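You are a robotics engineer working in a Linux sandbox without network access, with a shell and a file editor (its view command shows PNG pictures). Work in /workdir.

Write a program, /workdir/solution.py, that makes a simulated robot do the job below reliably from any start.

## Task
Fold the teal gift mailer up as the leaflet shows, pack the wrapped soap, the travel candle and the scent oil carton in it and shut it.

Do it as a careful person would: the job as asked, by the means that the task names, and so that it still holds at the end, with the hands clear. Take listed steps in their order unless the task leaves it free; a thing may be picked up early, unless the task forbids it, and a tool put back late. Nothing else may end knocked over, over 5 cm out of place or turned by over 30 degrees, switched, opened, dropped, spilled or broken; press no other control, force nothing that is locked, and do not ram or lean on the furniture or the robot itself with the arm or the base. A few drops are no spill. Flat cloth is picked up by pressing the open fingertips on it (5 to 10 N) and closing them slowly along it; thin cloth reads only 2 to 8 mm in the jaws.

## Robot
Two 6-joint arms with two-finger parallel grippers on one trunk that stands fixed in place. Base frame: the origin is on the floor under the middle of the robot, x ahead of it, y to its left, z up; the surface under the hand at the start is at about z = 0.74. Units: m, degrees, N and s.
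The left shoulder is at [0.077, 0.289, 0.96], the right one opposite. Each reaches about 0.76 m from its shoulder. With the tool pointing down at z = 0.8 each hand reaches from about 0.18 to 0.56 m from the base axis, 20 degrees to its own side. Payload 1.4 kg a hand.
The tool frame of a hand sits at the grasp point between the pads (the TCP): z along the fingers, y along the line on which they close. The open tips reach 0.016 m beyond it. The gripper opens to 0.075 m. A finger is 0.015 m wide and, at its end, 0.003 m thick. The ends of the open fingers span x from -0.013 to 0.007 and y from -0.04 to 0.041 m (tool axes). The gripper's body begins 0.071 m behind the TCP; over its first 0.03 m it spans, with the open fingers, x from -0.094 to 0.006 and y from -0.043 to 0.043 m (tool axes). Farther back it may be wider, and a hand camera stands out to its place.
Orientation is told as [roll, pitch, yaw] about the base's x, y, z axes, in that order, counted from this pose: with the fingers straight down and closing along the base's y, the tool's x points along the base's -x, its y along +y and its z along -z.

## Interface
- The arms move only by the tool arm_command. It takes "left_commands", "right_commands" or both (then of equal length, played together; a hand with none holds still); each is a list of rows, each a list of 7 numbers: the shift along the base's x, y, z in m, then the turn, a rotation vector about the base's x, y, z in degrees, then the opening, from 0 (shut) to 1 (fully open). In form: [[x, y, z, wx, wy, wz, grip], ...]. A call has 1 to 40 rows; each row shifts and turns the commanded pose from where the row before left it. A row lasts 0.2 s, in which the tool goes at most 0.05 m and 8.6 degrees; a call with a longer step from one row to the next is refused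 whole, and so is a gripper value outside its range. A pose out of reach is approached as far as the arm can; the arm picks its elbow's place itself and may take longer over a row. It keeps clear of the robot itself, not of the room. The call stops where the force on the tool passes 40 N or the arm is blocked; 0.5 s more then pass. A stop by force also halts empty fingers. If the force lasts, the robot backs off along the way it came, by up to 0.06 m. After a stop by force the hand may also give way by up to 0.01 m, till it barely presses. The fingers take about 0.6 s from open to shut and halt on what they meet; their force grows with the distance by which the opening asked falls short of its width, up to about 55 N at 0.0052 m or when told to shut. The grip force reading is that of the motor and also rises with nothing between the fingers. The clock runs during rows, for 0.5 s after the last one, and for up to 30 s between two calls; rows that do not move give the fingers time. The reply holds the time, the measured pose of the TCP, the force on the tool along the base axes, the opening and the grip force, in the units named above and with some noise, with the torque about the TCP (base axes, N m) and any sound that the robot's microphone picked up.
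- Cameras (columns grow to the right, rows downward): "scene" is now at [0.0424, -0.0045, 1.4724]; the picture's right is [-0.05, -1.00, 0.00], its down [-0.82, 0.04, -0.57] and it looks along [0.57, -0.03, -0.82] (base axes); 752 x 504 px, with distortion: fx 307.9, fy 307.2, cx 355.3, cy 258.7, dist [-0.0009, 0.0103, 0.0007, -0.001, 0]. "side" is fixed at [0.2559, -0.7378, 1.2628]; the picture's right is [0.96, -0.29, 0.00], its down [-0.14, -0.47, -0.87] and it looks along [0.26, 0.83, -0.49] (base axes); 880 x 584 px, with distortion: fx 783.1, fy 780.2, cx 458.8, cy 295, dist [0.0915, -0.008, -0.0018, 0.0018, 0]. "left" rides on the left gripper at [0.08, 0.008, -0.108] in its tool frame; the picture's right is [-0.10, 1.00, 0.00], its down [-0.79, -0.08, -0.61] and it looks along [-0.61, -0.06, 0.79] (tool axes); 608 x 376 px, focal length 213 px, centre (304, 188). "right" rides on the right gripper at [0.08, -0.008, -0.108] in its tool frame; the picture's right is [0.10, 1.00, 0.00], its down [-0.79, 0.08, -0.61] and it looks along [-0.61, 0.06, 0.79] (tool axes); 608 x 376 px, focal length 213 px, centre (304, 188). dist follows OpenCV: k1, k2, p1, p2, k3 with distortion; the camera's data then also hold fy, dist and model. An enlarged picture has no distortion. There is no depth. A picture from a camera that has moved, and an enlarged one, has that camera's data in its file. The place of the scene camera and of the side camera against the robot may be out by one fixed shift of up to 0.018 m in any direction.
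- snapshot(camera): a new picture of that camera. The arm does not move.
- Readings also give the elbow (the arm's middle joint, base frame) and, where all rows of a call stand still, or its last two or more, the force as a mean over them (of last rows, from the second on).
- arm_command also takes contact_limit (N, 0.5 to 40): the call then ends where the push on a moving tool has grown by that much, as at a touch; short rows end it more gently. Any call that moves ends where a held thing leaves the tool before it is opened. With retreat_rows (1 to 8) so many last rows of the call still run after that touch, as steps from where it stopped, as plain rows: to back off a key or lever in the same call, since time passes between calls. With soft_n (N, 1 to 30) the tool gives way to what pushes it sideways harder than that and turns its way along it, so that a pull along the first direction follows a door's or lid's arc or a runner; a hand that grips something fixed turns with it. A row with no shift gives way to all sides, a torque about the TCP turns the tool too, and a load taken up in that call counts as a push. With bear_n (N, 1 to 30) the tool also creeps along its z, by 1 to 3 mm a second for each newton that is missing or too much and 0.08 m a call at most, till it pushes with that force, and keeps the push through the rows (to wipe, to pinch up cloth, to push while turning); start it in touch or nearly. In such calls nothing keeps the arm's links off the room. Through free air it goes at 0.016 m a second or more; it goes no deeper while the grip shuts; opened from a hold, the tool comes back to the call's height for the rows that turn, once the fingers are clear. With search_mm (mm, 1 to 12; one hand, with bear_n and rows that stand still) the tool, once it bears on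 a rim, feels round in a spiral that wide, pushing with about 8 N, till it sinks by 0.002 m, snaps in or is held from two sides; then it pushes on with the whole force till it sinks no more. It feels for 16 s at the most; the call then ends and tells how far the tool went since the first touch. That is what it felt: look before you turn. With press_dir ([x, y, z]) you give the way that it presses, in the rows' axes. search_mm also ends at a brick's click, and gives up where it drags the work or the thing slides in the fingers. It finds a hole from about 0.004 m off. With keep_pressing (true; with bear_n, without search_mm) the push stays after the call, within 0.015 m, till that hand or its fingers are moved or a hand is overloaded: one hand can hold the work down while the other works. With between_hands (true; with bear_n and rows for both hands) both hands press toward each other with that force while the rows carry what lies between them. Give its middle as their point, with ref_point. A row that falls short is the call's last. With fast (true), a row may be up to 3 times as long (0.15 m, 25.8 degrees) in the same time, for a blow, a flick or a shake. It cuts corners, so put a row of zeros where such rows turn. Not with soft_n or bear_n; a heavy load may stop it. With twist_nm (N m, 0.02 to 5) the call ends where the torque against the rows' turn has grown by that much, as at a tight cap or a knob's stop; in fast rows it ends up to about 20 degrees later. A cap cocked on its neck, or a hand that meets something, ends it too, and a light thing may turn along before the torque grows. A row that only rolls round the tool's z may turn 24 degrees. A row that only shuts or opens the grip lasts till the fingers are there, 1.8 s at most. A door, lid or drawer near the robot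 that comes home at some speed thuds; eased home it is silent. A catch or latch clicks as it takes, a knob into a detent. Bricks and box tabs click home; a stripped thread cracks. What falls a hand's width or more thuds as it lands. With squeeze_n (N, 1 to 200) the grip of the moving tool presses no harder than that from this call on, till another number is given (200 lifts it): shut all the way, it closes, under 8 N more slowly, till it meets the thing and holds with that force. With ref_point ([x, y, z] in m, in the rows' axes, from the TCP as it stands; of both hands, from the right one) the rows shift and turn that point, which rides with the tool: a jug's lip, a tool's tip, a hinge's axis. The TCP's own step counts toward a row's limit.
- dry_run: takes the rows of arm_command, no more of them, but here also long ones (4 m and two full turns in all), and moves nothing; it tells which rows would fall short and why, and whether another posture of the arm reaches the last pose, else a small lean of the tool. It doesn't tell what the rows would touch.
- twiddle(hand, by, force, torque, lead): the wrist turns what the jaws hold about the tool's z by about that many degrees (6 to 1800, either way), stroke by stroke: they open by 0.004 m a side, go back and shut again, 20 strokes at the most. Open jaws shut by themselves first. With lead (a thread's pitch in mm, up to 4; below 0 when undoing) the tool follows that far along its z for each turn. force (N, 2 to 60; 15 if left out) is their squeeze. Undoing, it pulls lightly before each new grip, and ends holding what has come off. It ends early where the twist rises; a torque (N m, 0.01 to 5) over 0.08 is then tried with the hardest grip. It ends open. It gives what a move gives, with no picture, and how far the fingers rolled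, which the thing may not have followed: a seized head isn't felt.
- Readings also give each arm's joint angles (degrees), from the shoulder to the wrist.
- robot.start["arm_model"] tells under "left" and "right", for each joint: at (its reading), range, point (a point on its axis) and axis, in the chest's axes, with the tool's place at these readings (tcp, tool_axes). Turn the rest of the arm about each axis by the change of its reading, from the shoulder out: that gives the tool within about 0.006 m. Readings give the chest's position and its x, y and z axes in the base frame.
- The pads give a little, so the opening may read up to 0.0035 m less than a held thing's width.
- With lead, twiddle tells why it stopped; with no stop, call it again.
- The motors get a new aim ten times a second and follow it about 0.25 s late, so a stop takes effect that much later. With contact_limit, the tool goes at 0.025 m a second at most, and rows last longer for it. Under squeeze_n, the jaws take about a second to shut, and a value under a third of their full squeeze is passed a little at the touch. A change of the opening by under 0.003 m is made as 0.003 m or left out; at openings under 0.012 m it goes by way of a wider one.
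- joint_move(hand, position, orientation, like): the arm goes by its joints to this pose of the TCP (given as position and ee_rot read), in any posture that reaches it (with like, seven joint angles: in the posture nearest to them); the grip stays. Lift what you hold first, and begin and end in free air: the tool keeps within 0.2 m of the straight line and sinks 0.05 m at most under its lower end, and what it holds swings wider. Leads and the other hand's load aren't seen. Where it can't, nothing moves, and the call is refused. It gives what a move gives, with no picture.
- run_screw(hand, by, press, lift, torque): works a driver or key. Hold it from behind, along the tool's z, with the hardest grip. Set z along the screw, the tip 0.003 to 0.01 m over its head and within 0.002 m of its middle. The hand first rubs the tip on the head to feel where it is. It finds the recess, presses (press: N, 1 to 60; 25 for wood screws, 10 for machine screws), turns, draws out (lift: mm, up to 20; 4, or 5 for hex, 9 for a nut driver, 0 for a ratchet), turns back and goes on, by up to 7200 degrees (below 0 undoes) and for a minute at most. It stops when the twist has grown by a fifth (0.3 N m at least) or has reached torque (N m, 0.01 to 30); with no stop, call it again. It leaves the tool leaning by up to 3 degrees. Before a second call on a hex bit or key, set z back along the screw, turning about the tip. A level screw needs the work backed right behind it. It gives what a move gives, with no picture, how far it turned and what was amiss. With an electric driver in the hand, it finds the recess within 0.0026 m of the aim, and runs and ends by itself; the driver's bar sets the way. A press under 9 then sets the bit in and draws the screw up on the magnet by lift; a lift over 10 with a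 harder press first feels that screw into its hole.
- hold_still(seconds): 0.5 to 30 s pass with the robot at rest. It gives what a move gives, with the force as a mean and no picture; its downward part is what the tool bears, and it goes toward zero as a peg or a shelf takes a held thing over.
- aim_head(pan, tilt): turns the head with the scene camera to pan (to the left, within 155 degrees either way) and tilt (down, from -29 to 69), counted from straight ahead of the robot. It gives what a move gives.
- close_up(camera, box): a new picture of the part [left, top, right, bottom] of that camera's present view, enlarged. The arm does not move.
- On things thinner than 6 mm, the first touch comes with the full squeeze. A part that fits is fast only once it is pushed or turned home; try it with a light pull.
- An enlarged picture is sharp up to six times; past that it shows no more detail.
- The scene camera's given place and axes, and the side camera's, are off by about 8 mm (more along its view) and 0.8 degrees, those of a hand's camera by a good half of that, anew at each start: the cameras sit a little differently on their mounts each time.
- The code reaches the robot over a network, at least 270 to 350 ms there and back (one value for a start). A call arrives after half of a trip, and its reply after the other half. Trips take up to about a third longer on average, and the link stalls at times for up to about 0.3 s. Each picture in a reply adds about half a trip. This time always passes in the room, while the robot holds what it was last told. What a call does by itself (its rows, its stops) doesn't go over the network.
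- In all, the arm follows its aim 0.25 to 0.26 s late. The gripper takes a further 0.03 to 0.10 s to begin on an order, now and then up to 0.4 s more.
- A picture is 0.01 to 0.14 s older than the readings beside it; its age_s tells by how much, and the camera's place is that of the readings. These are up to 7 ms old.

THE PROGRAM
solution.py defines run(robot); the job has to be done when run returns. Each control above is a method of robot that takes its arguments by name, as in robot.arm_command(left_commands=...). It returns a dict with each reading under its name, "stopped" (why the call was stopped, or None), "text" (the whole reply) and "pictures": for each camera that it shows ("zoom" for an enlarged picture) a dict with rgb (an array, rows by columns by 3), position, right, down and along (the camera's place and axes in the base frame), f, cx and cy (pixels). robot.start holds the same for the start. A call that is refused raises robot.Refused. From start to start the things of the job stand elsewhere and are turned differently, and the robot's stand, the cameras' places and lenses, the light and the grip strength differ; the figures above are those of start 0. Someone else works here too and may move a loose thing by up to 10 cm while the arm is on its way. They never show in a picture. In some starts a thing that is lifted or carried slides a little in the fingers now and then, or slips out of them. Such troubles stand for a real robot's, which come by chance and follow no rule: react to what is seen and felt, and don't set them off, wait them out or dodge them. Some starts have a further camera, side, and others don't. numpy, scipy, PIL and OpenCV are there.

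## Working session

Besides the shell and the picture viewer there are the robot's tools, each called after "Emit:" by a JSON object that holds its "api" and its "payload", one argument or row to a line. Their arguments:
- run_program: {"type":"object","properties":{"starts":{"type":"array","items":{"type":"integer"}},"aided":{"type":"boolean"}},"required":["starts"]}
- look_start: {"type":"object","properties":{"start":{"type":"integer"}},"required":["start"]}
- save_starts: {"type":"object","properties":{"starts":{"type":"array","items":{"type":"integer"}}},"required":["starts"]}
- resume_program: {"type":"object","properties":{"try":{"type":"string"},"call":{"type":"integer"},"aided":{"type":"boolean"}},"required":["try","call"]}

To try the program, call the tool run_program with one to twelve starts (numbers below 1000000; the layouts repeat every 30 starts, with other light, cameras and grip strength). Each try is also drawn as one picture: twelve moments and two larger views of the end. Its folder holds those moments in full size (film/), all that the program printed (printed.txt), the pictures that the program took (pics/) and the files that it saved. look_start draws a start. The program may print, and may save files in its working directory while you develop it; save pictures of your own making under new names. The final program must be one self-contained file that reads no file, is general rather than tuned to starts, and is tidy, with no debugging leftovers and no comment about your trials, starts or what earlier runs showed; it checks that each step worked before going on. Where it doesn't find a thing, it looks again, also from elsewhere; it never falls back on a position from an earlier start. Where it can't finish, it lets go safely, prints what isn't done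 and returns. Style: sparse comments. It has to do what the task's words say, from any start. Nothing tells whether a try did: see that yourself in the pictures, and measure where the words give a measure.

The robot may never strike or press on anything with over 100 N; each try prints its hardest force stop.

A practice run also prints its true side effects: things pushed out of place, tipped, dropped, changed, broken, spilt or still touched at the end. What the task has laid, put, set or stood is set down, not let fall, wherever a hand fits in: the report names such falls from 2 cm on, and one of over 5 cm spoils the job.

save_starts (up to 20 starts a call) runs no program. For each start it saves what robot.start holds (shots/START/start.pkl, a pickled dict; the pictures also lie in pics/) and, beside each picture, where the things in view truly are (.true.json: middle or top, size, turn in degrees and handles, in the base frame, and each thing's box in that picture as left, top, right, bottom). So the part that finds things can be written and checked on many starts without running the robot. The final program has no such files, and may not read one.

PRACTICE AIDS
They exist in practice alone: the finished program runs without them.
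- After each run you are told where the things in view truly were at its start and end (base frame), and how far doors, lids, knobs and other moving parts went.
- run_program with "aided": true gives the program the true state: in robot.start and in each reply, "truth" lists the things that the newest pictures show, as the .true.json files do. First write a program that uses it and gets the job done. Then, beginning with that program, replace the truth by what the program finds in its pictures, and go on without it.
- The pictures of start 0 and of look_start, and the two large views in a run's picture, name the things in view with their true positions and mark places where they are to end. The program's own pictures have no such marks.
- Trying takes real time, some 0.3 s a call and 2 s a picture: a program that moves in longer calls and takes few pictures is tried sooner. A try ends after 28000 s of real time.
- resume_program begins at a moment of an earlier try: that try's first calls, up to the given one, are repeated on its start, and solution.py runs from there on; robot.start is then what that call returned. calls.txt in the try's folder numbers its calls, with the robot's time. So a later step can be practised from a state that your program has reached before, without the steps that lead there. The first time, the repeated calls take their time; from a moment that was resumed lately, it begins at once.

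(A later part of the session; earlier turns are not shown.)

```bash
cd /workdir && cat src/a.py src/b.py src/c.py
```

```text
"""Fold the gift mailer, pack the three goods and shut it.

Lengths are in mm, angles in degrees, forces in N. The mailer's own frame has its origin on
the table under the middle of the base, X toward the lid and Y to the left.
"""
import cv2
import numpy as np
from scipy.ndimage import map_coordinates
from scipy.spatial.transform import Rotation

TABLE = 740.0
LEFT, RIGHT = 1, -1
SIDES = (LEFT, RIGHT)
NAME = {LEFT: 'left', RIGHT: 'right'}
EX, EY, EZ = np.eye(3)
DOWN = np.diag([-1.0, 1.0, -1.0])


class GiveUp(Exception):
    """The job cannot be carried on."""


def vec(*values):
    return np.array(values, float)


def sin(angle):
    return np.sin(np.radians(angle))


def cos(angle):
    return np.cos(np.radians(angle))


def unit(v):
    return np.asarray(v, float) / np.linalg.norm(v)


def wrap(angle, period=360):
    return (angle + period / 2) % period - period / 2


def turn(axis, angle):
    """Rotation matrix about a unit axis."""
    x, y, z = axis
    k = np.array([[0, -z, y], [z, 0, -x], [-y, x, 0]])
    return np.eye(3) + sin(angle) * k + (1 - cos(angle)) * k @ k


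def from_rotvec(v):
    return Rotation.from_rotvec(v, degrees=True).as_matrix()


def to_rotvec(rot):
    return Rotation.from_matrix(rot).as_rotvec(degrees=True)


# ---------------------------------------------------------------- arms

JOINTS = [0, 1, 3, 4, 5, 6]
STIFFNESS = np.radians([80e3, 80e3, 80e3, 10e3, 10e3, 10e3])  # N mm per degree
FRICTION = vec(400, 600, 600, 80, 80, 80)  # N mm
GIVE = 0.08  # how much the links yield under load, as a share of what the motors show
TIP = vec(-2.5, 0, 16)  # middle of the fingers' end, in the tool frame
FULL_GAP = 75.0


class Arm:
    """Kinematics of one arm: as the motors read it, and as it truly stands."""

    def __init__(self, start, side):
        model = start['arm_model'][NAME[side]]
        chest = np.array(start['chest position'])
        self.side = side
        self.zero = np.array(model['at'])[JOINTS]
        self.range = np.array(model['range'])[JOINTS]
        self.points = 1e3 * (np.array(model['point'])[JOINTS] + chest)
        self.axes = [unit(a) for a in np.array(model['axis'])[JOINTS]]
        self.tcp = 1e3 * (np.array(model['tcp']) + chest)
        self.tool = Rotation.from_matrix(np.array(model['tool_axes']).T).as_matrix()
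        self.offsets, self.shift = np.zeros(6), np.zeros(3)
        self.lens_turn, self.lens_shift = np.zeros(3), np.zeros(3)

    def read(self, q):
        """Fingertip, tool axes, Jacobian (per degree) and joint places for these joint angles."""
        rot, move, axes, points = np.eye(3), np.zeros(3), [], []
        for axis, point, angle in zip(self.axes, self.points, q - self.zero):
            axes.append(rot @ axis)
            points.append(rot @ point + move)
            step = turn(axis, angle)
            move = move + rot @ (point - step @ point)
            rot = rot @ step
        axes, points = np.array(axes), np.array(points)
        tip = rot @ (self.tcp + self.tool @ TIP) + move
        jacobian = np.vstack([np.radians(np.cross(axes, tip - points).T), axes.T])
        return tip, rot @ self.tool, jacobian, points

    def true(self, q):
        tip, rot, jacobian, points = self.read(q + self.offsets)
        return tip + self.shift, rot, jacobian, points + self.shift

    def solve(self, model, tip, rot, q):
        """Joint angles at which the model comes nearest to a pose, and by how much it misses."""
        q, scale = np.array(q, float), vec(1, 1, 1, 4, 4, 4)
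        for _ in range(30):
            at, axes, jacobian, _ = model(q)
            error = scale * np.r_[tip - at, to_rotvec(rot @ axes.T)]
            if abs(error).max() < 0.01:
                break
            jacobian = scale[:, None] * jacobian
            step = np.linalg.solve(jacobian.T @ jacobian + 1e-3 * np.eye(6), jacobian.T @ error)
            q = np.clip(q + step * min(1, 25 / abs(step).max()), *self.range.T)
        return q, abs(error).max()

    def guess(self, tip):
        out = tip - self.points[0]
        swing = -self.side * np.degrees(np.arctan2(out[1], out[0]))
        return vec(swing, 35, 90, 40, 90, swing)

    def margin(self, tip, rot):
        """How comfortably a pose is reached, roughly in degrees; negative if it is not."""
        q, miss = self.solve(self.true, tip, rot, self.guess(tip))
        if miss > 0.5:
            return -miss / 5
        points = self.true(q)[3]
        upper, lower = points[2] - points[1], points[3] - points[2]
        bend = np.degrees(np.arccos(unit(upper) @ unit(lower)))
        body = [tip + rot @ p for p in ([105, 0, -140], [-42, 0, -110], [-42, 0, -210])] + [points[3]]
        slab = min(max(p[0] - 167, p[2] - 893) - r for p, r in zip(body, (25, 65, 40, 45)))
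        pole = min(np.hypot(*p[:2]) for p in body) - 130
        return min((q - self.range[:, 0]).min(), (self.range[:, 1] - q).min(), bend - 15, slab / 2, pole / 2)


class Way:
    """A waypoint: true fingertip place, tool axes, finger gap, and the load to exert there."""

    def __init__(self, tip, rot, gap=0.0, force=(0, 0, 0), moment=(0, 0, 0)):
        self.tip, self.rot, self.gap = np.array(tip, float), rot, gap
        self.force, self.moment = np.array(force, float), np.array(moment, float)


class Hands:
    """Moves both hands by true poses, and keeps track of what the robot was told."""

    def __init__(self, robot):
        self.robot = robot
        self.state = dict(robot.start)
        self.arms = {s: Arm(robot.start, s) for s in SIDES}
        self.told = {s: self.reading(s) for s in SIDES}
        self.gaps = {s: self.gap(s) for s in SIDES}
        self.trims = {s: 1 for s in SIDES}

    def note(self, reply):
        self.state.update(reply)
        return reply

    def reading(self, side):
        rot = Rotation.from_euler('xyz', self.state[NAME[side] + '_ee_rot'], degrees=True).as_matrix() @ DOWN
        return 1e3 * np.array(self.state[NAME[side] + '_position']) + rot @ TIP, rot

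    def gap(self, side):
        return min(FULL_GAP, 1e3 * self.state[NAME[side] + '_finger_gap'])

    def joints(self, side):
        arm = self.arms[side]
        return arm.solve(arm.read, *self.reading(side), np.array(self.state[NAME[side] + '_joint angles'])[JOINTS])[0]

    def lag(self, side):
        arm, q = self.arms[side], self.joints(side)
        return q, arm.solve(arm.read, *self.told[side], q)[0] - q

    def pose(self, side):
        q, lag = self.lag(side)
        return self.arms[side].true(q - GIVE * lag)[:2]

    def tip(self, side):
        return self.pose(side)[0]

    def force(self, side):
        """What the fingertip exerts, from how far the soft joints lag behind their aim."""
        q, lag = self.lag(side)
        lever = np.degrees(self.arms[side].true(q)[2][:3].T)
        return np.linalg.lstsq(lever / FRICTION[:, None], STIFFNESS * lag / FRICTION, rcond=None)[0]

    def aim(self, side, way):
        """The pose to command so that the hand stands at the waypoint and exerts its force."""
        arm = self.arms[side]
        q = arm.solve(arm.true, way.tip, way.rot, arm.guess(way.tip))[0]
        jacobian = arm.true(q)[2]
        torque = np.degrees(jacobian[:3].T) @ way.force + jacobian[3:].T @ way.moment
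        return arm.read(q + (1 + GIVE) * torque / STIFFNESS)[:2]

    def move(self, paths, step=35.0, rest=0, **options):
        """Play a path (or one waypoint) for each hand named; False if the call ended early."""
        paths = {s: p if isinstance(p, list) else [p] for s, p in paths.items()}
        rows = {s: [] for s in paths}
        for i in range(max(map(len, paths.values()))):
            moves, count = {}, 1
            for s, path in paths.items():
                way = path[min(i, len(path) - 1)]
                (tip, rot), (tip0, rot0) = self.aim(s, way), self.told[s]
                shift, spin = tip - rot @ TIP - tip0 + rot0 @ TIP, to_rotvec(rot @ rot0.T)
                count = max(count, int(np.ceil(max(np.linalg.norm(shift) / step, np.linalg.norm(spin) / 8))))
                moves[s], self.told[s], self.gaps[s] = np.r_[shift / 1e3, spin], (tip, rot), way.gap
            for s in paths:
                rows[s] += [[*(moves[s] / count).tolist(), float(self.gaps[s] / FULL_GAP)]] * count
        for s in paths:
            rows[s] += [[0.0] * 6 + [float(self.gaps[s] / FULL_GAP)]] * rest
        for i in range(0, len(next(iter(rows.values()))), 40):
            reply = self.note(self.robot.arm_command(
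                **{NAME[s] + '_commands': rows[s][i:i + 40] for s in paths}, **options))
            if reply['stopped'] or any('out of reach' in key for key in reply):
                for s in paths:
                    self.told[s], self.trims[s] = self.reading(s), 0
                return False
        return True

    def trim(self, side):
        """With the hand at rest in free air, correct the record of what it was told."""
        (tip, rot), (told_tip, told_rot) = self.reading(side), self.told[side]
        self.trims[side] += 1
        share = max(1 / self.trims[side], 0.1)
        self.told[side] = (told_tip + share * (tip - told_tip),
                           from_rotvec(share * to_rotvec(rot @ told_rot.T)) @ told_rot)


# ---------------------------------------------------------------- the mailer

CARD = 2.5


class Panel:
    """A rigid piece of the blank. Its outline is given flat, and it folds up about its crease."""

    def __init__(self, parent, crease, outward, outline, creased, holes=()):
        self.parent = parent
        self.crease = vec(*crease, CARD / 2)
        self.outward = vec(*outward, 0)
        self.axis = np.cross(self.outward, EZ)
        outline = np.array(outline, float)
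        hull = cv2.convexHull(outline.astype('float32'))[:, 0].astype(float)
        sides = np.roll(hull, -1, 0) - hull
        self.normals = sides[:, ::-1] * [1, -1] / np.linalg.norm(sides, axis=1)[:, None]
        self.limits = (self.normals * hull).sum(1)
        self.outline = np.c_[outline, np.full(len(outline), CARD / 2)]
        marks = []
        for loop, sign in [(outline, 1)] + [(np.array(h, float), -1) for h in holes]:
            sign *= np.sign(cv2.contourArea(loop.astype('float32'), True))
            for i, (a, b) in enumerate(zip(loop, np.roll(loop, -1, 0))):
                length = np.linalg.norm(b - a)
                normal = sign * (b - a)[::-1] * [1, -1] / length
                count = int(length / 5) if length > 6 else 0
                cut = loop is not outline or i not in creased
                marks += [[*(a + (b - a) * (k + 0.5) / count), CARD / 2, *normal, 0, cut] for k in range(count)]
        self.marks = np.array(marks).reshape(-1, 7)


def both_halves(half):
    return half + [(x, -y) for x, y in half[::-1]]


def make_panels():
    slots = [[(a * 17, b * 84.7), (a * 39.7, b * 84.7), (a * 39.7, b * 89.4), (a * 17, b * 89.4)]
             for a in (1, -1) for b in (1, -1)]
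    panels = {
        'base': Panel(None, (0, 0), (1, 0), both_halves([(-54.1, 93.3), (54.1, 93.3)]), range(4), slots),
        'front': Panel('base', (-54.1, 0), (-1, 0), both_halves(
            [(-54.1, 91.1), (-108.7, 91.1), (-108.7, 10.8), (-103.3, 9.4), (-98.6, 3.5)]), (0, 8, 9)),
        'back': Panel('base', (54.1, 0), (1, 0), both_halves([(54.1, 91.1), (109.3, 91.1)]), range(4)),
        'lid': Panel('back', (108.7, 0), (1, 0), both_halves([(108.7, 83), (213.5, 83)]), range(4)),
        'tuck': Panel('lid', (212.3, 0), (1, 0), both_halves(
            [(212.3, 77.6), (239, 77.6), (248, 75.8), (255.3, 71), (260, 63.7), (261.8, 55)]), (11,))}
    ear = [(57.3, 89.8), (57.3, 136.3), (61, 140.2), (91.2, 140.2), (105.3, 115), (107, 89.8)]
    for side in SIDES:
        for name, parent, crease, outline, creased in (
                ('front ear', 'front', 89.8, [(-x, y) for x, y in ear], (5,)),
                ('back ear', 'back', 89.8, ear, (5,)),
                ('outer', 'base', 93.3, [(55.3, 93.3), (55.3, 149.5), (-55.3, 149.5), (-55.3, 93.3)], (1, 3)),
                ('top', ('outer', side), 148.2, [(51, 148.2), (51, 156.3), (-51, 156.3), (-51, 148.2)], (1, 3)),
                ('inner', ('top', side), 155.1, [
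                    (51, 155.1), (48.4, 208.8), (38.5, 208.8), (17.5, 208.8), (-17.5, 208.8), (-38.5, 208.8),
                    (-48.4, 208.8), (-51, 155.1)], (2, 4, 7)),
                ('wing', 'lid', 81.7, [
                    (111.3, 81.7), (112.5, 90), (116, 97), (121.5, 104.5), (130, 112.5), (141.5, 120),
                    (155.3, 128.3), (190.6, 128.3), (206.7, 81.7)], (8,))):
            panels[name, side] = Panel(
                parent, (0, side * crease), (0, side), [(x, side * y) for x, y in outline], creased)
    return panels


PANELS = make_panels()


class Mailer:
    """Where the mailer lies (x, y, heading) and how far each crease is folded."""

    def __init__(self, place, angles=None):
        self.place = np.array(place, float)
        self.angles = dict(angles or {name: 0.0 for name in PANELS})

    def folded(self, changes):
        return Mailer(self.place, {**self.angles, **changes})

    @property
    def rot(self):
        return turn(EZ, self.place[2])

    def at(self, *point):
        return vec(*self.place[:2], TABLE) + self.rot @ vec(*point)

    def way(self, *direction):
        return self.rot @ vec(*direction)

    def local(self, point):
        return (point - self.at(0, 0, 0)) @ self.rot

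    def frames(self):
        """For each panel, the rotation and shift that take its flat outline into the room."""
        frames = {'base': (self.rot, self.at(0, 0, 0))}
        for name, panel in PANELS.items():
            if panel.parent:
                rot, shift = frames[panel.parent]
                fold = turn(panel.axis, self.angles[name])
                frames[name] = rot @ fold, shift + rot @ (panel.crease - fold @ panel.crease)
        return frames


def carried_by(name):
    """A panel and all that hangs on it."""
    return [name] + [n for child, p in PANELS.items() if p.parent == name for n in carried_by(child)]
```

```bash
cd /workdir && cat src/d.py src/e.py src/f.py
```

```text
# ---------------------------------------------------------------- pictures


class View:
    """A picture with its camera."""

    def __init__(self, picture):
        self.rgb = picture['rgb'].astype('float32')
        self.rot = Rotation.from_matrix(np.c_[picture['right'], picture['down'], picture['along']]).as_matrix()
        self.eye = 1e3 * np.array(picture['position'])
        self.f, self.centre = picture['f'], vec(picture['cx'], picture['cy'])
        self.size = vec(*self.rgb.shape[1::-1])
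        red, green, blue = cv2.GaussianBlur(self.rgb, (0, 0), 0.8).transpose(2, 0, 1)
        self.teal = ((green + blue) / 2 - red > 0.2 * green + 3) & (green > 0.8 * blue)
        wood = (red > green) & (green > 1.1 * blue) & (red > np.percentile(red, 70))
        # This mix of colours is zero both on the table and on the card's dark cut edges.
        self.card = green - red * (np.median(green[wood] / red[wood]) if wood.sum() > 100 else 0.82)

    def project(self, points):
        seen = (points - self.eye) @ self.rot
        return self.centre + self.f * seen[..., :2] / np.maximum(seen[..., 2:], 1e-3)

    def shows(self, pixels, border=3):
        return ((pixels > border) & (pixels < self.size - 1 - border)).all(-1)

    def from_above(self, height, low, high, cell):
        """The picture as a map of a level plane: rows run along x, columns along y."""
        x, y = np.meshgrid(np.arange(low[0], high[0], cell), np.arange(low[1], high[1], cell), indexing='ij')
        return self.project(np.stack([x, y, np.full(x.shape, height)], -1)).astype('float32')


def sample(image, pixels, order=1):
    return map_coordinates(image, [pixels[..., 1], pixels[..., 0]], order=order, mode='nearest')


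def first_hits(frames, eye, points):
    """For the rays from the eye through the points: how far along (1 at the point) each panel is met."""
    hits = np.full((len(PANELS), len(points)), np.inf)
    for row, (name, panel) in zip(hits, PANELS.items()):
        rot, shift = frames[name]
        origin, rays = (eye - shift) @ rot, (points - eye) @ rot
        share = (CARD / 2 - origin[2]) / np.where(abs(rays[:, 2]) < 1e-9, 1e-9, rays[:, 2])
        inside = ((origin[:2] + share[:, None] * rays[:, :2]) @ panel.normals.T < panel.limits).all(1)
        row[inside & (share > 0)] = share[inside & (share > 0)]
    return hits


def outline_marks(mailer, view, names=PANELS):
    """Points on those panel edges that should show, with the direction off the card in the picture."""
    frames, order = mailer.frames(), list(PANELS)
    points, outs, faces, cuts, owners = [], [], [], [], []
    for name in names:
        (rot, shift), marks = frames[name], PANELS[name].marks
        middle = marks[:, :3] @ rot.T + shift
        face = np.sign((view.eye - middle) @ rot[:, 2])[:, None] * rot[:, 2]
        points.append(middle + face * CARD / 2)
        outs.append(marks[:, 3:6] @ rot.T)
        faces.append(face)
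        cuts.append(marks[:, 6] > 0)
        owners.append(np.full(len(marks), order.index(name)))
    points, outs, faces, cuts, owners = map(np.concatenate, (points, outs, faces, cuts, owners))
    pixels = view.project(points)
    along = view.project(points + 0.1 * np.cross(faces, outs)) - pixels
    normals = along[:, ::-1] * [1, -1] / (np.linalg.norm(along, axis=1)[:, None] + 1e-12)
    spread = ((view.project(points + 0.1 * outs) - pixels) * normals).sum(1) * 10
    normals *= np.sign(spread)[:, None]
    rim = ((view.project(points - CARD * faces) - pixels) * normals).sum(1)
    depth = (points - view.eye) @ view.rot[:, 2]
    hidden = first_hits(frames, view.eye, points)
    hidden[owners, np.arange(len(points))] = np.inf
    beyond = points + np.c_[normals, np.zeros(len(points))] @ view.rot.T * np.maximum(2.5, 2 * depth / view.f)[:, None]
    bare = np.isinf(first_hits(frames, view.eye, beyond)).all(0)
    keep = (view.shows(pixels) & (depth > 30) & (hidden.min(0) > 1 - 1 / np.maximum(depth, 1))
            & (abs(spread) * depth / view.f > 0.12) & (bare | cuts & (rim > 0.6)))
    return points[keep], pixels[keep], normals[keep], owners[keep]


def edge_strength(view, pixels, normals, offsets):
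    """How sharply the card ends at each offset (in pixels, half a pixel apart) from each mark."""
    steps = np.arange(offsets[0] - 1.5, offsets[-1] + 1.1, 0.5)
    places = pixels[:, None] + steps[:, None] * normals[:, None]
    card = sample(view.card, places)
    return (card[:, 1:-4] - card[:, 5:]) / (abs(card[:, :-5]) + 15) * sample(view.teal, places[:, :-5], 0), card


def match_edges(view, pixels, normals, reach):
    """For each mark, how far off the card's edge is found, and whether it is found at all."""
    offsets = np.arange(-reach - 0.5, reach + 0.6, 0.5)
    strength, card = edge_strength(view, pixels, normals, offsets)
    drop = (card[:, 1:-4] - card[:, 5:]) * (strength > 0.1)
    best = np.argmax(drop * np.exp(-0.4 * (offsets / reach) ** 2), 1)
    found = (best > 0) & (best < len(offsets) - 1)
    rows, best = np.arange(len(best)), np.clip(best, 1, len(offsets) - 2)
    a, b, c = (drop[rows, best + k] for k in (-1, 0, 1))
    fine = np.clip(0.5 * (a - c) / np.minimum(a - 2 * b + c, -1e-6), -1, 1)
    return offsets[best] + 0.5 * fine, found & (strength[rows, best] > 0.14)


def fit_edges(mailer, view, reaches, camera=None, place=None, creases=None):
    """Draw the model onto the card's edges. The arguments give the leeway of the camera (degrees, mm),
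    of the mailer's place and of the creases. Returns the share and the number of marks that fit."""
    creases, order = creases or {}, list(PANELS)
    leeway = np.r_[np.repeat(camera or (), 3), place or (), list(creases.values())]
    moved = np.zeros(len(leeway))
    for reach in reaches:
        points, pixels, normals, owners = outline_marks(mailer, view)
        if len(points) < 10:
            return 0.0, 0
        misses, found = match_edges(view, pixels, normals, reach)
        seen = (points - view.eye) @ view.rot
        pull = np.c_[normals, -(normals * seen[:, :2]).sum(1) / seen[:, 2]] * view.f / seen[:, 2:] @ view.rot.T
        columns, frames = [], mailer.frames()
        if camera:
            columns += [*-np.radians(np.cross(points - view.eye, pull)).T, *-pull.T]
        if place:
            columns += [*pull.T[:2], np.radians(np.cross(points - mailer.at(0, 0, 0), pull)[:, 2])]
        for name in creases:
            (rot, shift), panel = frames[name], PANELS[name]
            lever = np.cross(points - (rot @ panel.crease + shift), pull) @ rot @ panel.axis
            columns.append(np.radians(lever) * np.isin(owners, [order.index(n) for n in carried_by(name)]))
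        jacobian, step = np.array(columns).T, np.zeros(len(leeway))
        prior = (max(0.7, reach / 3) / leeway) ** 2
        for _ in range(5):
            weights = found / (1 + ((misses - jacobian @ step) / max(0.6, reach / 5)) ** 2)
            step = np.linalg.solve(jacobian.T @ (jacobian * weights[:, None]) + np.diag(prior),
                                   jacobian.T @ (weights * misses) - prior * moved)
        good = found & (abs(misses - jacobian @ step) < 1.2)
        moved += step
        if camera:
            view.rot, view.eye, step = from_rotvec(step[:3]) @ view.rot, view.eye + step[3:6], step[6:]
        if place:
            mailer.place, step = mailer.place + step[:3], step[3:]
        for name, change in zip(creases, step):
            mailer.angles[name] += change
    return good.mean(), int(good.sum())


def find_blank(view):
    """The flat blank's rough place, and how well its shape fits there."""
    cell, low = 5, vec(-100, -600)
    grid = view.from_above(TABLE, low, (1100, 900), cell)
    teal = cv2.remap(view.teal.astype('float32'), grid, None, cv2.INTER_LINEAR)
    best = (-1, None)
    for heading in range(-180, 180, 4):
        shape = np.zeros((121, 121), 'uint8')
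        for panel in PANELS.values():
            corners = (panel.outline @ turn(EZ, heading).T)[:, 1::-1] / cell + 60
            cv2.fillPoly(shape, [np.round(corners * 16).astype('int32')], 1, shift=4)
        weights = ((2.0 * shape - cv2.dilate(shape, np.ones((9, 9)))) / shape.sum()).astype('float32')
        _, score, _, (column, row) = cv2.minMaxLoc(cv2.matchTemplate(teal, weights, cv2.TM_CCORR))
        best = max(best, (score, (*(low + cell * (vec(row, column) + 60)), heading)))
    return Mailer(best[1]), best[0]


def slide_onto_card(mailer, view, reach=60):
    """Turn a camera that is some degrees out till the model roughly covers the card in its picture."""
    shape = np.zeros(view.teal.shape, 'uint8')
    for name, (rot, shift) in mailer.frames().items():
        corners = PANELS[name].outline @ rot.T + shift
        if ((corners - view.eye) @ view.rot[:, 2]).min() > 15:
            cv2.fillPoly(shape, [np.round(view.project(corners)).astype('int32')], 1)
    lit = view.rgb.max(2) > 0.4 * np.percentile(view.rgb, 80)
    evidence = np.pad(np.where(view.teal, 1, -1.0 * lit).astype('float32'), reach)
    spot = cv2.minMaxLoc(cv2.matchTemplate(evidence, shape.astype('float32') - 0.5, cv2.TM_CCORR))[3]
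    right, down = np.degrees((vec(*spot) - reach) / view.f)
    view.rot = view.rot @ from_rotvec([down, -right, 0])


def find_fingertip(rgb, pixel, reach=26):
    """The top of the dark finger whose tip is expected near this pixel."""
    left, top = np.round(pixel - reach).astype(int)
    patch = cv2.resize(rgb[top:top + 2 * reach + 12, left:left + 2 * reach].max(2), None, fx=4, fy=4)
    dark = patch < (np.percentile(patch[-40:], 8) + np.median(patch[:40])) / 2
    count, labels, stats, _ = cv2.connectedComponentsWithStats(dark.astype('uint8'))
    if count < 2:
        return None
    rows, columns = np.nonzero(labels == 1 + np.argmax(stats[1:, 4]))
    near = rows < rows.min() + 6
    if rows.min() == 0 or np.ptp(columns[near]) > 40:
        return None
    return vec(left, top) + (vec(columns[near].mean(), rows.min() - 0.5) + 0.5) / 4 - 0.5


# ---------------------------------------------------------------- calibration

FINGER_CORNER = vec(6.5, 2.0, 16) - TIP  # the corner of a finger that its camera sees uppermost


class Sighting:
    """One picture of the flat blank from a hand, with the arm's readings."""

    def __init__(self, picture, q, reading, gap):
        self.view, self.q, self.gap = View(picture), q, gap
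        tip, rot = reading
        self.lens = rot.T @ self.view.rot, (self.view.eye - tip) @ rot

    def mount(self, arm):
        return self.lens[0] @ from_rotvec(arm.lens_turn), self.lens[1] + arm.lens_shift

    def expected(self, arm):
        (tip, rot, _, _), (lens_rot, lens_at) = arm.true(self.q), self.mount(arm)
        return rot @ lens_rot, tip + rot @ lens_at

    def fingertip(self, arm, sign):
        lens_rot, lens_at = self.mount(arm)
        seen = (FINGER_CORNER * [1, sign, 1] + sign * self.gap / 2 * EY - lens_at) @ lens_rot
        return self.view.centre + self.view.f * seen[:2] / seen[2]

    def misfit(self, arm):
        rot, eye = self.expected(arm)
        tip_in_camera = -self.lens[1] @ self.lens[0]
        return np.r_[to_rotvec(self.view.rot @ rot.T) / 0.15,
                     (self.view.eye - eye + (self.view.rot - rot) @ tip_in_camera) / 0.7]


def fit_arm(arm, sightings, fingertips=()):
    """Joint offsets, base shift and camera mount that explain the pictures. Returns the misfit of each."""
    leeway = np.r_[1.5, 0.7, 0.7, 3, 3, 3, [15] * 3, [0.5] * 3, [5] * 3]

    def misfits(x):
        arm.offsets, arm.shift, arm.lens_turn, arm.lens_shift = np.split(x * leeway, [6, 9, 12])
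        return np.concatenate([s.misfit(arm) for s in sightings] + [x] + [
            (s.fingertip(arm, sign) - pixel) / 0.3 for s, sign, pixel in fingertips])

    x = np.r_[arm.offsets, arm.shift, arm.lens_turn, arm.lens_shift] / leeway
    for tolerance in (1e3, 10, 3, 3):
        errors = misfits(x)
        jacobian = np.array([(misfits(x + 1e-4 * e) - errors) / 1e-4 for e in np.eye(len(x))]).T
        weights = (1 + (errors / tolerance) ** 2) ** -0.5
        x = x - np.linalg.lstsq(jacobian * weights[:, None], errors * weights, rcond=None)[0]
    misfits(x)
    return [abs(s.misfit(arm)).max() for s in sightings]


def find_fingertips(arm, sightings):
    found = []
    for signs, group in (((0,), [s for s in sightings if s.gap < 3]), (SIDES, [s for s in sightings if s.gap > 70])):
        if len(group) > 1:
            rgb = np.max([s.view.rgb for s in group], 0)
            found += [(group[0], sign, find_fingertip(rgb, group[0].fingertip(arm, sign))) for sign in signs]
    return [f for f in found if f[2] is not None]


def locate_camera(arm, sighting, mailer, rough):
    """Find the hand's camera against the blank; False if the picture does not tell."""
    view = sighting.view
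    view.rot, view.eye = sighting.expected(arm)
    if rough:
        slide_onto_card(mailer, view)
    share, count = fit_edges(mailer, view, [20, 20, 16, 12, 8, 6, 4, 3, 2, 2], camera=(3, 15))
    return share > 0.4 and count > 90


# ---------------------------------------------------------------- looking and moving about

# Where a hand looks at the blank from: along its reach, across it, height; lean back, lean aside, roll.
LOOKOUTS = [(-40, 0, 170, 10, 0, 0), (-60, 60, 110, 35, 25, 50), (20, 40, 70, 10, 35, -70),
            (-110, 0, 80, 42, 0, 0), (-20, -50, 90, 25, -30, -60), (-60, -40, 100, 15, -25, 75),
            (0, 0, 130, 20, 10, 30), (-70, 20, 120, 25, -10, -30)]


def posture(back=0.0, aside=0.0, roll=0.0):
    """Tool axes for a hand that leans toward -X and toward +Y, with its jaws turned from Y by roll."""
    along = -unit([-np.tan(np.radians(back)), np.tan(np.radians(aside)), 1])
    across = unit(np.cross(turn(EZ, roll) @ EY, along))
    return np.c_[across, np.cross(along, across), along]


def slant(toward, rise):
    """Tool axes for a low hand that comes from +Y, swung toward -X and raised over the table."""
    return turn(EZ, toward) @ posture(0, 90 - rise)


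class Station:
    """The robot at its table: both hands, the head's camera and what is known of the mailer."""

    def __init__(self, robot):
        self.robot, self.hands = robot, Hands(robot)
        self.mailer = self.scene = None
        self.head_turn, self.head_shift = np.eye(3), np.zeros(3)

    def home(self, side):
        return Way((250, 460 if side == LEFT else -420, 920), DOWN)

    def park(self, *sides):
        self.hands.move({s: self.home(s) for s in sides}, step=45)

    def corrected(self, picture):
        view = View(picture)
        view.rot, view.eye = self.head_turn @ view.rot, view.eye + self.head_shift
        return view

    def enlarge(self, points, border=30):
        """A close-up from the head's camera that takes in these points."""
        pixels, size = self.scene.project(np.array(points)), self.scene.size
        middle = (pixels.max(0) + pixels.min(0)) / 2
        half = size * np.clip(((np.ptp(pixels, axis=0) / 2 + border * self.scene.f / 800) / size).max(), 0.085, 0.5)
        middle = np.clip(middle, half, size - half)
        box = [int(v) for v in np.r_[middle - half, middle + half]]
        return self.corrected(self.robot.close_up(camera='scene', box=box)['pictures']['zoom'])

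    def picture_of(self, mailer, border=30):
        return self.enlarge(np.vstack([PANELS[n].outline @ r.T + t for n, (r, t) in mailer.frames().items()]), border)

    def survey(self):
        """Find the flat blank and set the head's camera right by it."""
        for pan in (6, 30, -20):
            self.hands.note(self.robot.aim_head(pan=pan, tilt=60))
            self.head_turn, self.head_shift = np.eye(3), np.zeros(3)
            self.scene = View(self.robot.snapshot(camera='scene')['pictures']['scene'])
            mailer, score = find_blank(self.scene)
            if score < 0.6:
                continue
            view = self.picture_of(mailer)
            rot, eye = view.rot, view.eye
            fit_edges(mailer, view, [20, 12, 8, 6], place=(20, 20, 5))
            share, count = fit_edges(mailer, view, [8, 5, 3, 2, 2], camera=(1, 10))
            if share > 0.7 and count > 200:
                self.mailer, self.head_turn, self.head_shift = mailer, view.rot @ rot.T, view.eye - eye
                return
        raise GiveUp('the flat mailer was not found')

    def lookout(self, side, spec, gap):
        arm, (along, across, height, back, aside, roll) = self.hands.arms[side], spec
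        out = self.mailer.at(20, 0, 0) - arm.points[0]
        facing = turn(EZ, np.degrees(np.arctan2(out[1], out[0])))
        rot, distance = facing @ posture(back, side * aside, side * roll), np.hypot(*out[:2]) + along
        for _ in range(12):
            tip = vec(*arm.points[0][:2], TABLE) + facing @ vec(distance, side * across, height)
            if arm.margin(tip, rot) > 5:
                return Way(tip, rot, gap)
            distance += 25 * np.sign(430 - distance)
        return None

    def calibrate_arm(self, side):
        """Learn how the arm truly stands from its own camera's pictures of the blank."""
        hands, arm, sightings = self.hands, self.hands.arms[side], []
        for i, spec in enumerate(LOOKOUTS):
            way = self.lookout(side, spec, 0.0 if i % 2 else FULL_GAP)
            if way is None or len(sightings) >= 6:
                continue
            hands.move({side: way}, step=45, rest=3)
            picture = hands.note(self.robot.snapshot(camera=NAME[side]))['pictures'][NAME[side]]
            hands.trim(side)
            sighting = Sighting(picture, hands.joints(side), hands.reading(side), hands.gap(side))
            if locate_camera(arm, sighting, self.mailer, rough=len(sightings) < 2):
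                sightings.append(sighting)
                fit_arm(arm, sightings)
        self.park(side)
        fingertips = find_fingertips(arm, sightings)
        misfits = fit_arm(arm, sightings, fingertips)
        say('calibrated', side, np.round(misfits, 1), len(fingertips), arm.offsets, arm.shift, arm.lens_shift)
        return len(fingertips) > 0 and sum(m < 5 for m in misfits) >= 5

    def calibrate(self):
        self.park(*SIDES)
        for _ in range(3):
            self.survey()
            sound = all(self.calibrate_arm(side) for side in SIDES)
            if sound and fit_edges(self.mailer, self.picture_of(self.mailer), [2], place=(0.1, 0.1, 0.1))[0] > 0.7:
                return
        raise GiveUp('the arms could not be calibrated')
```

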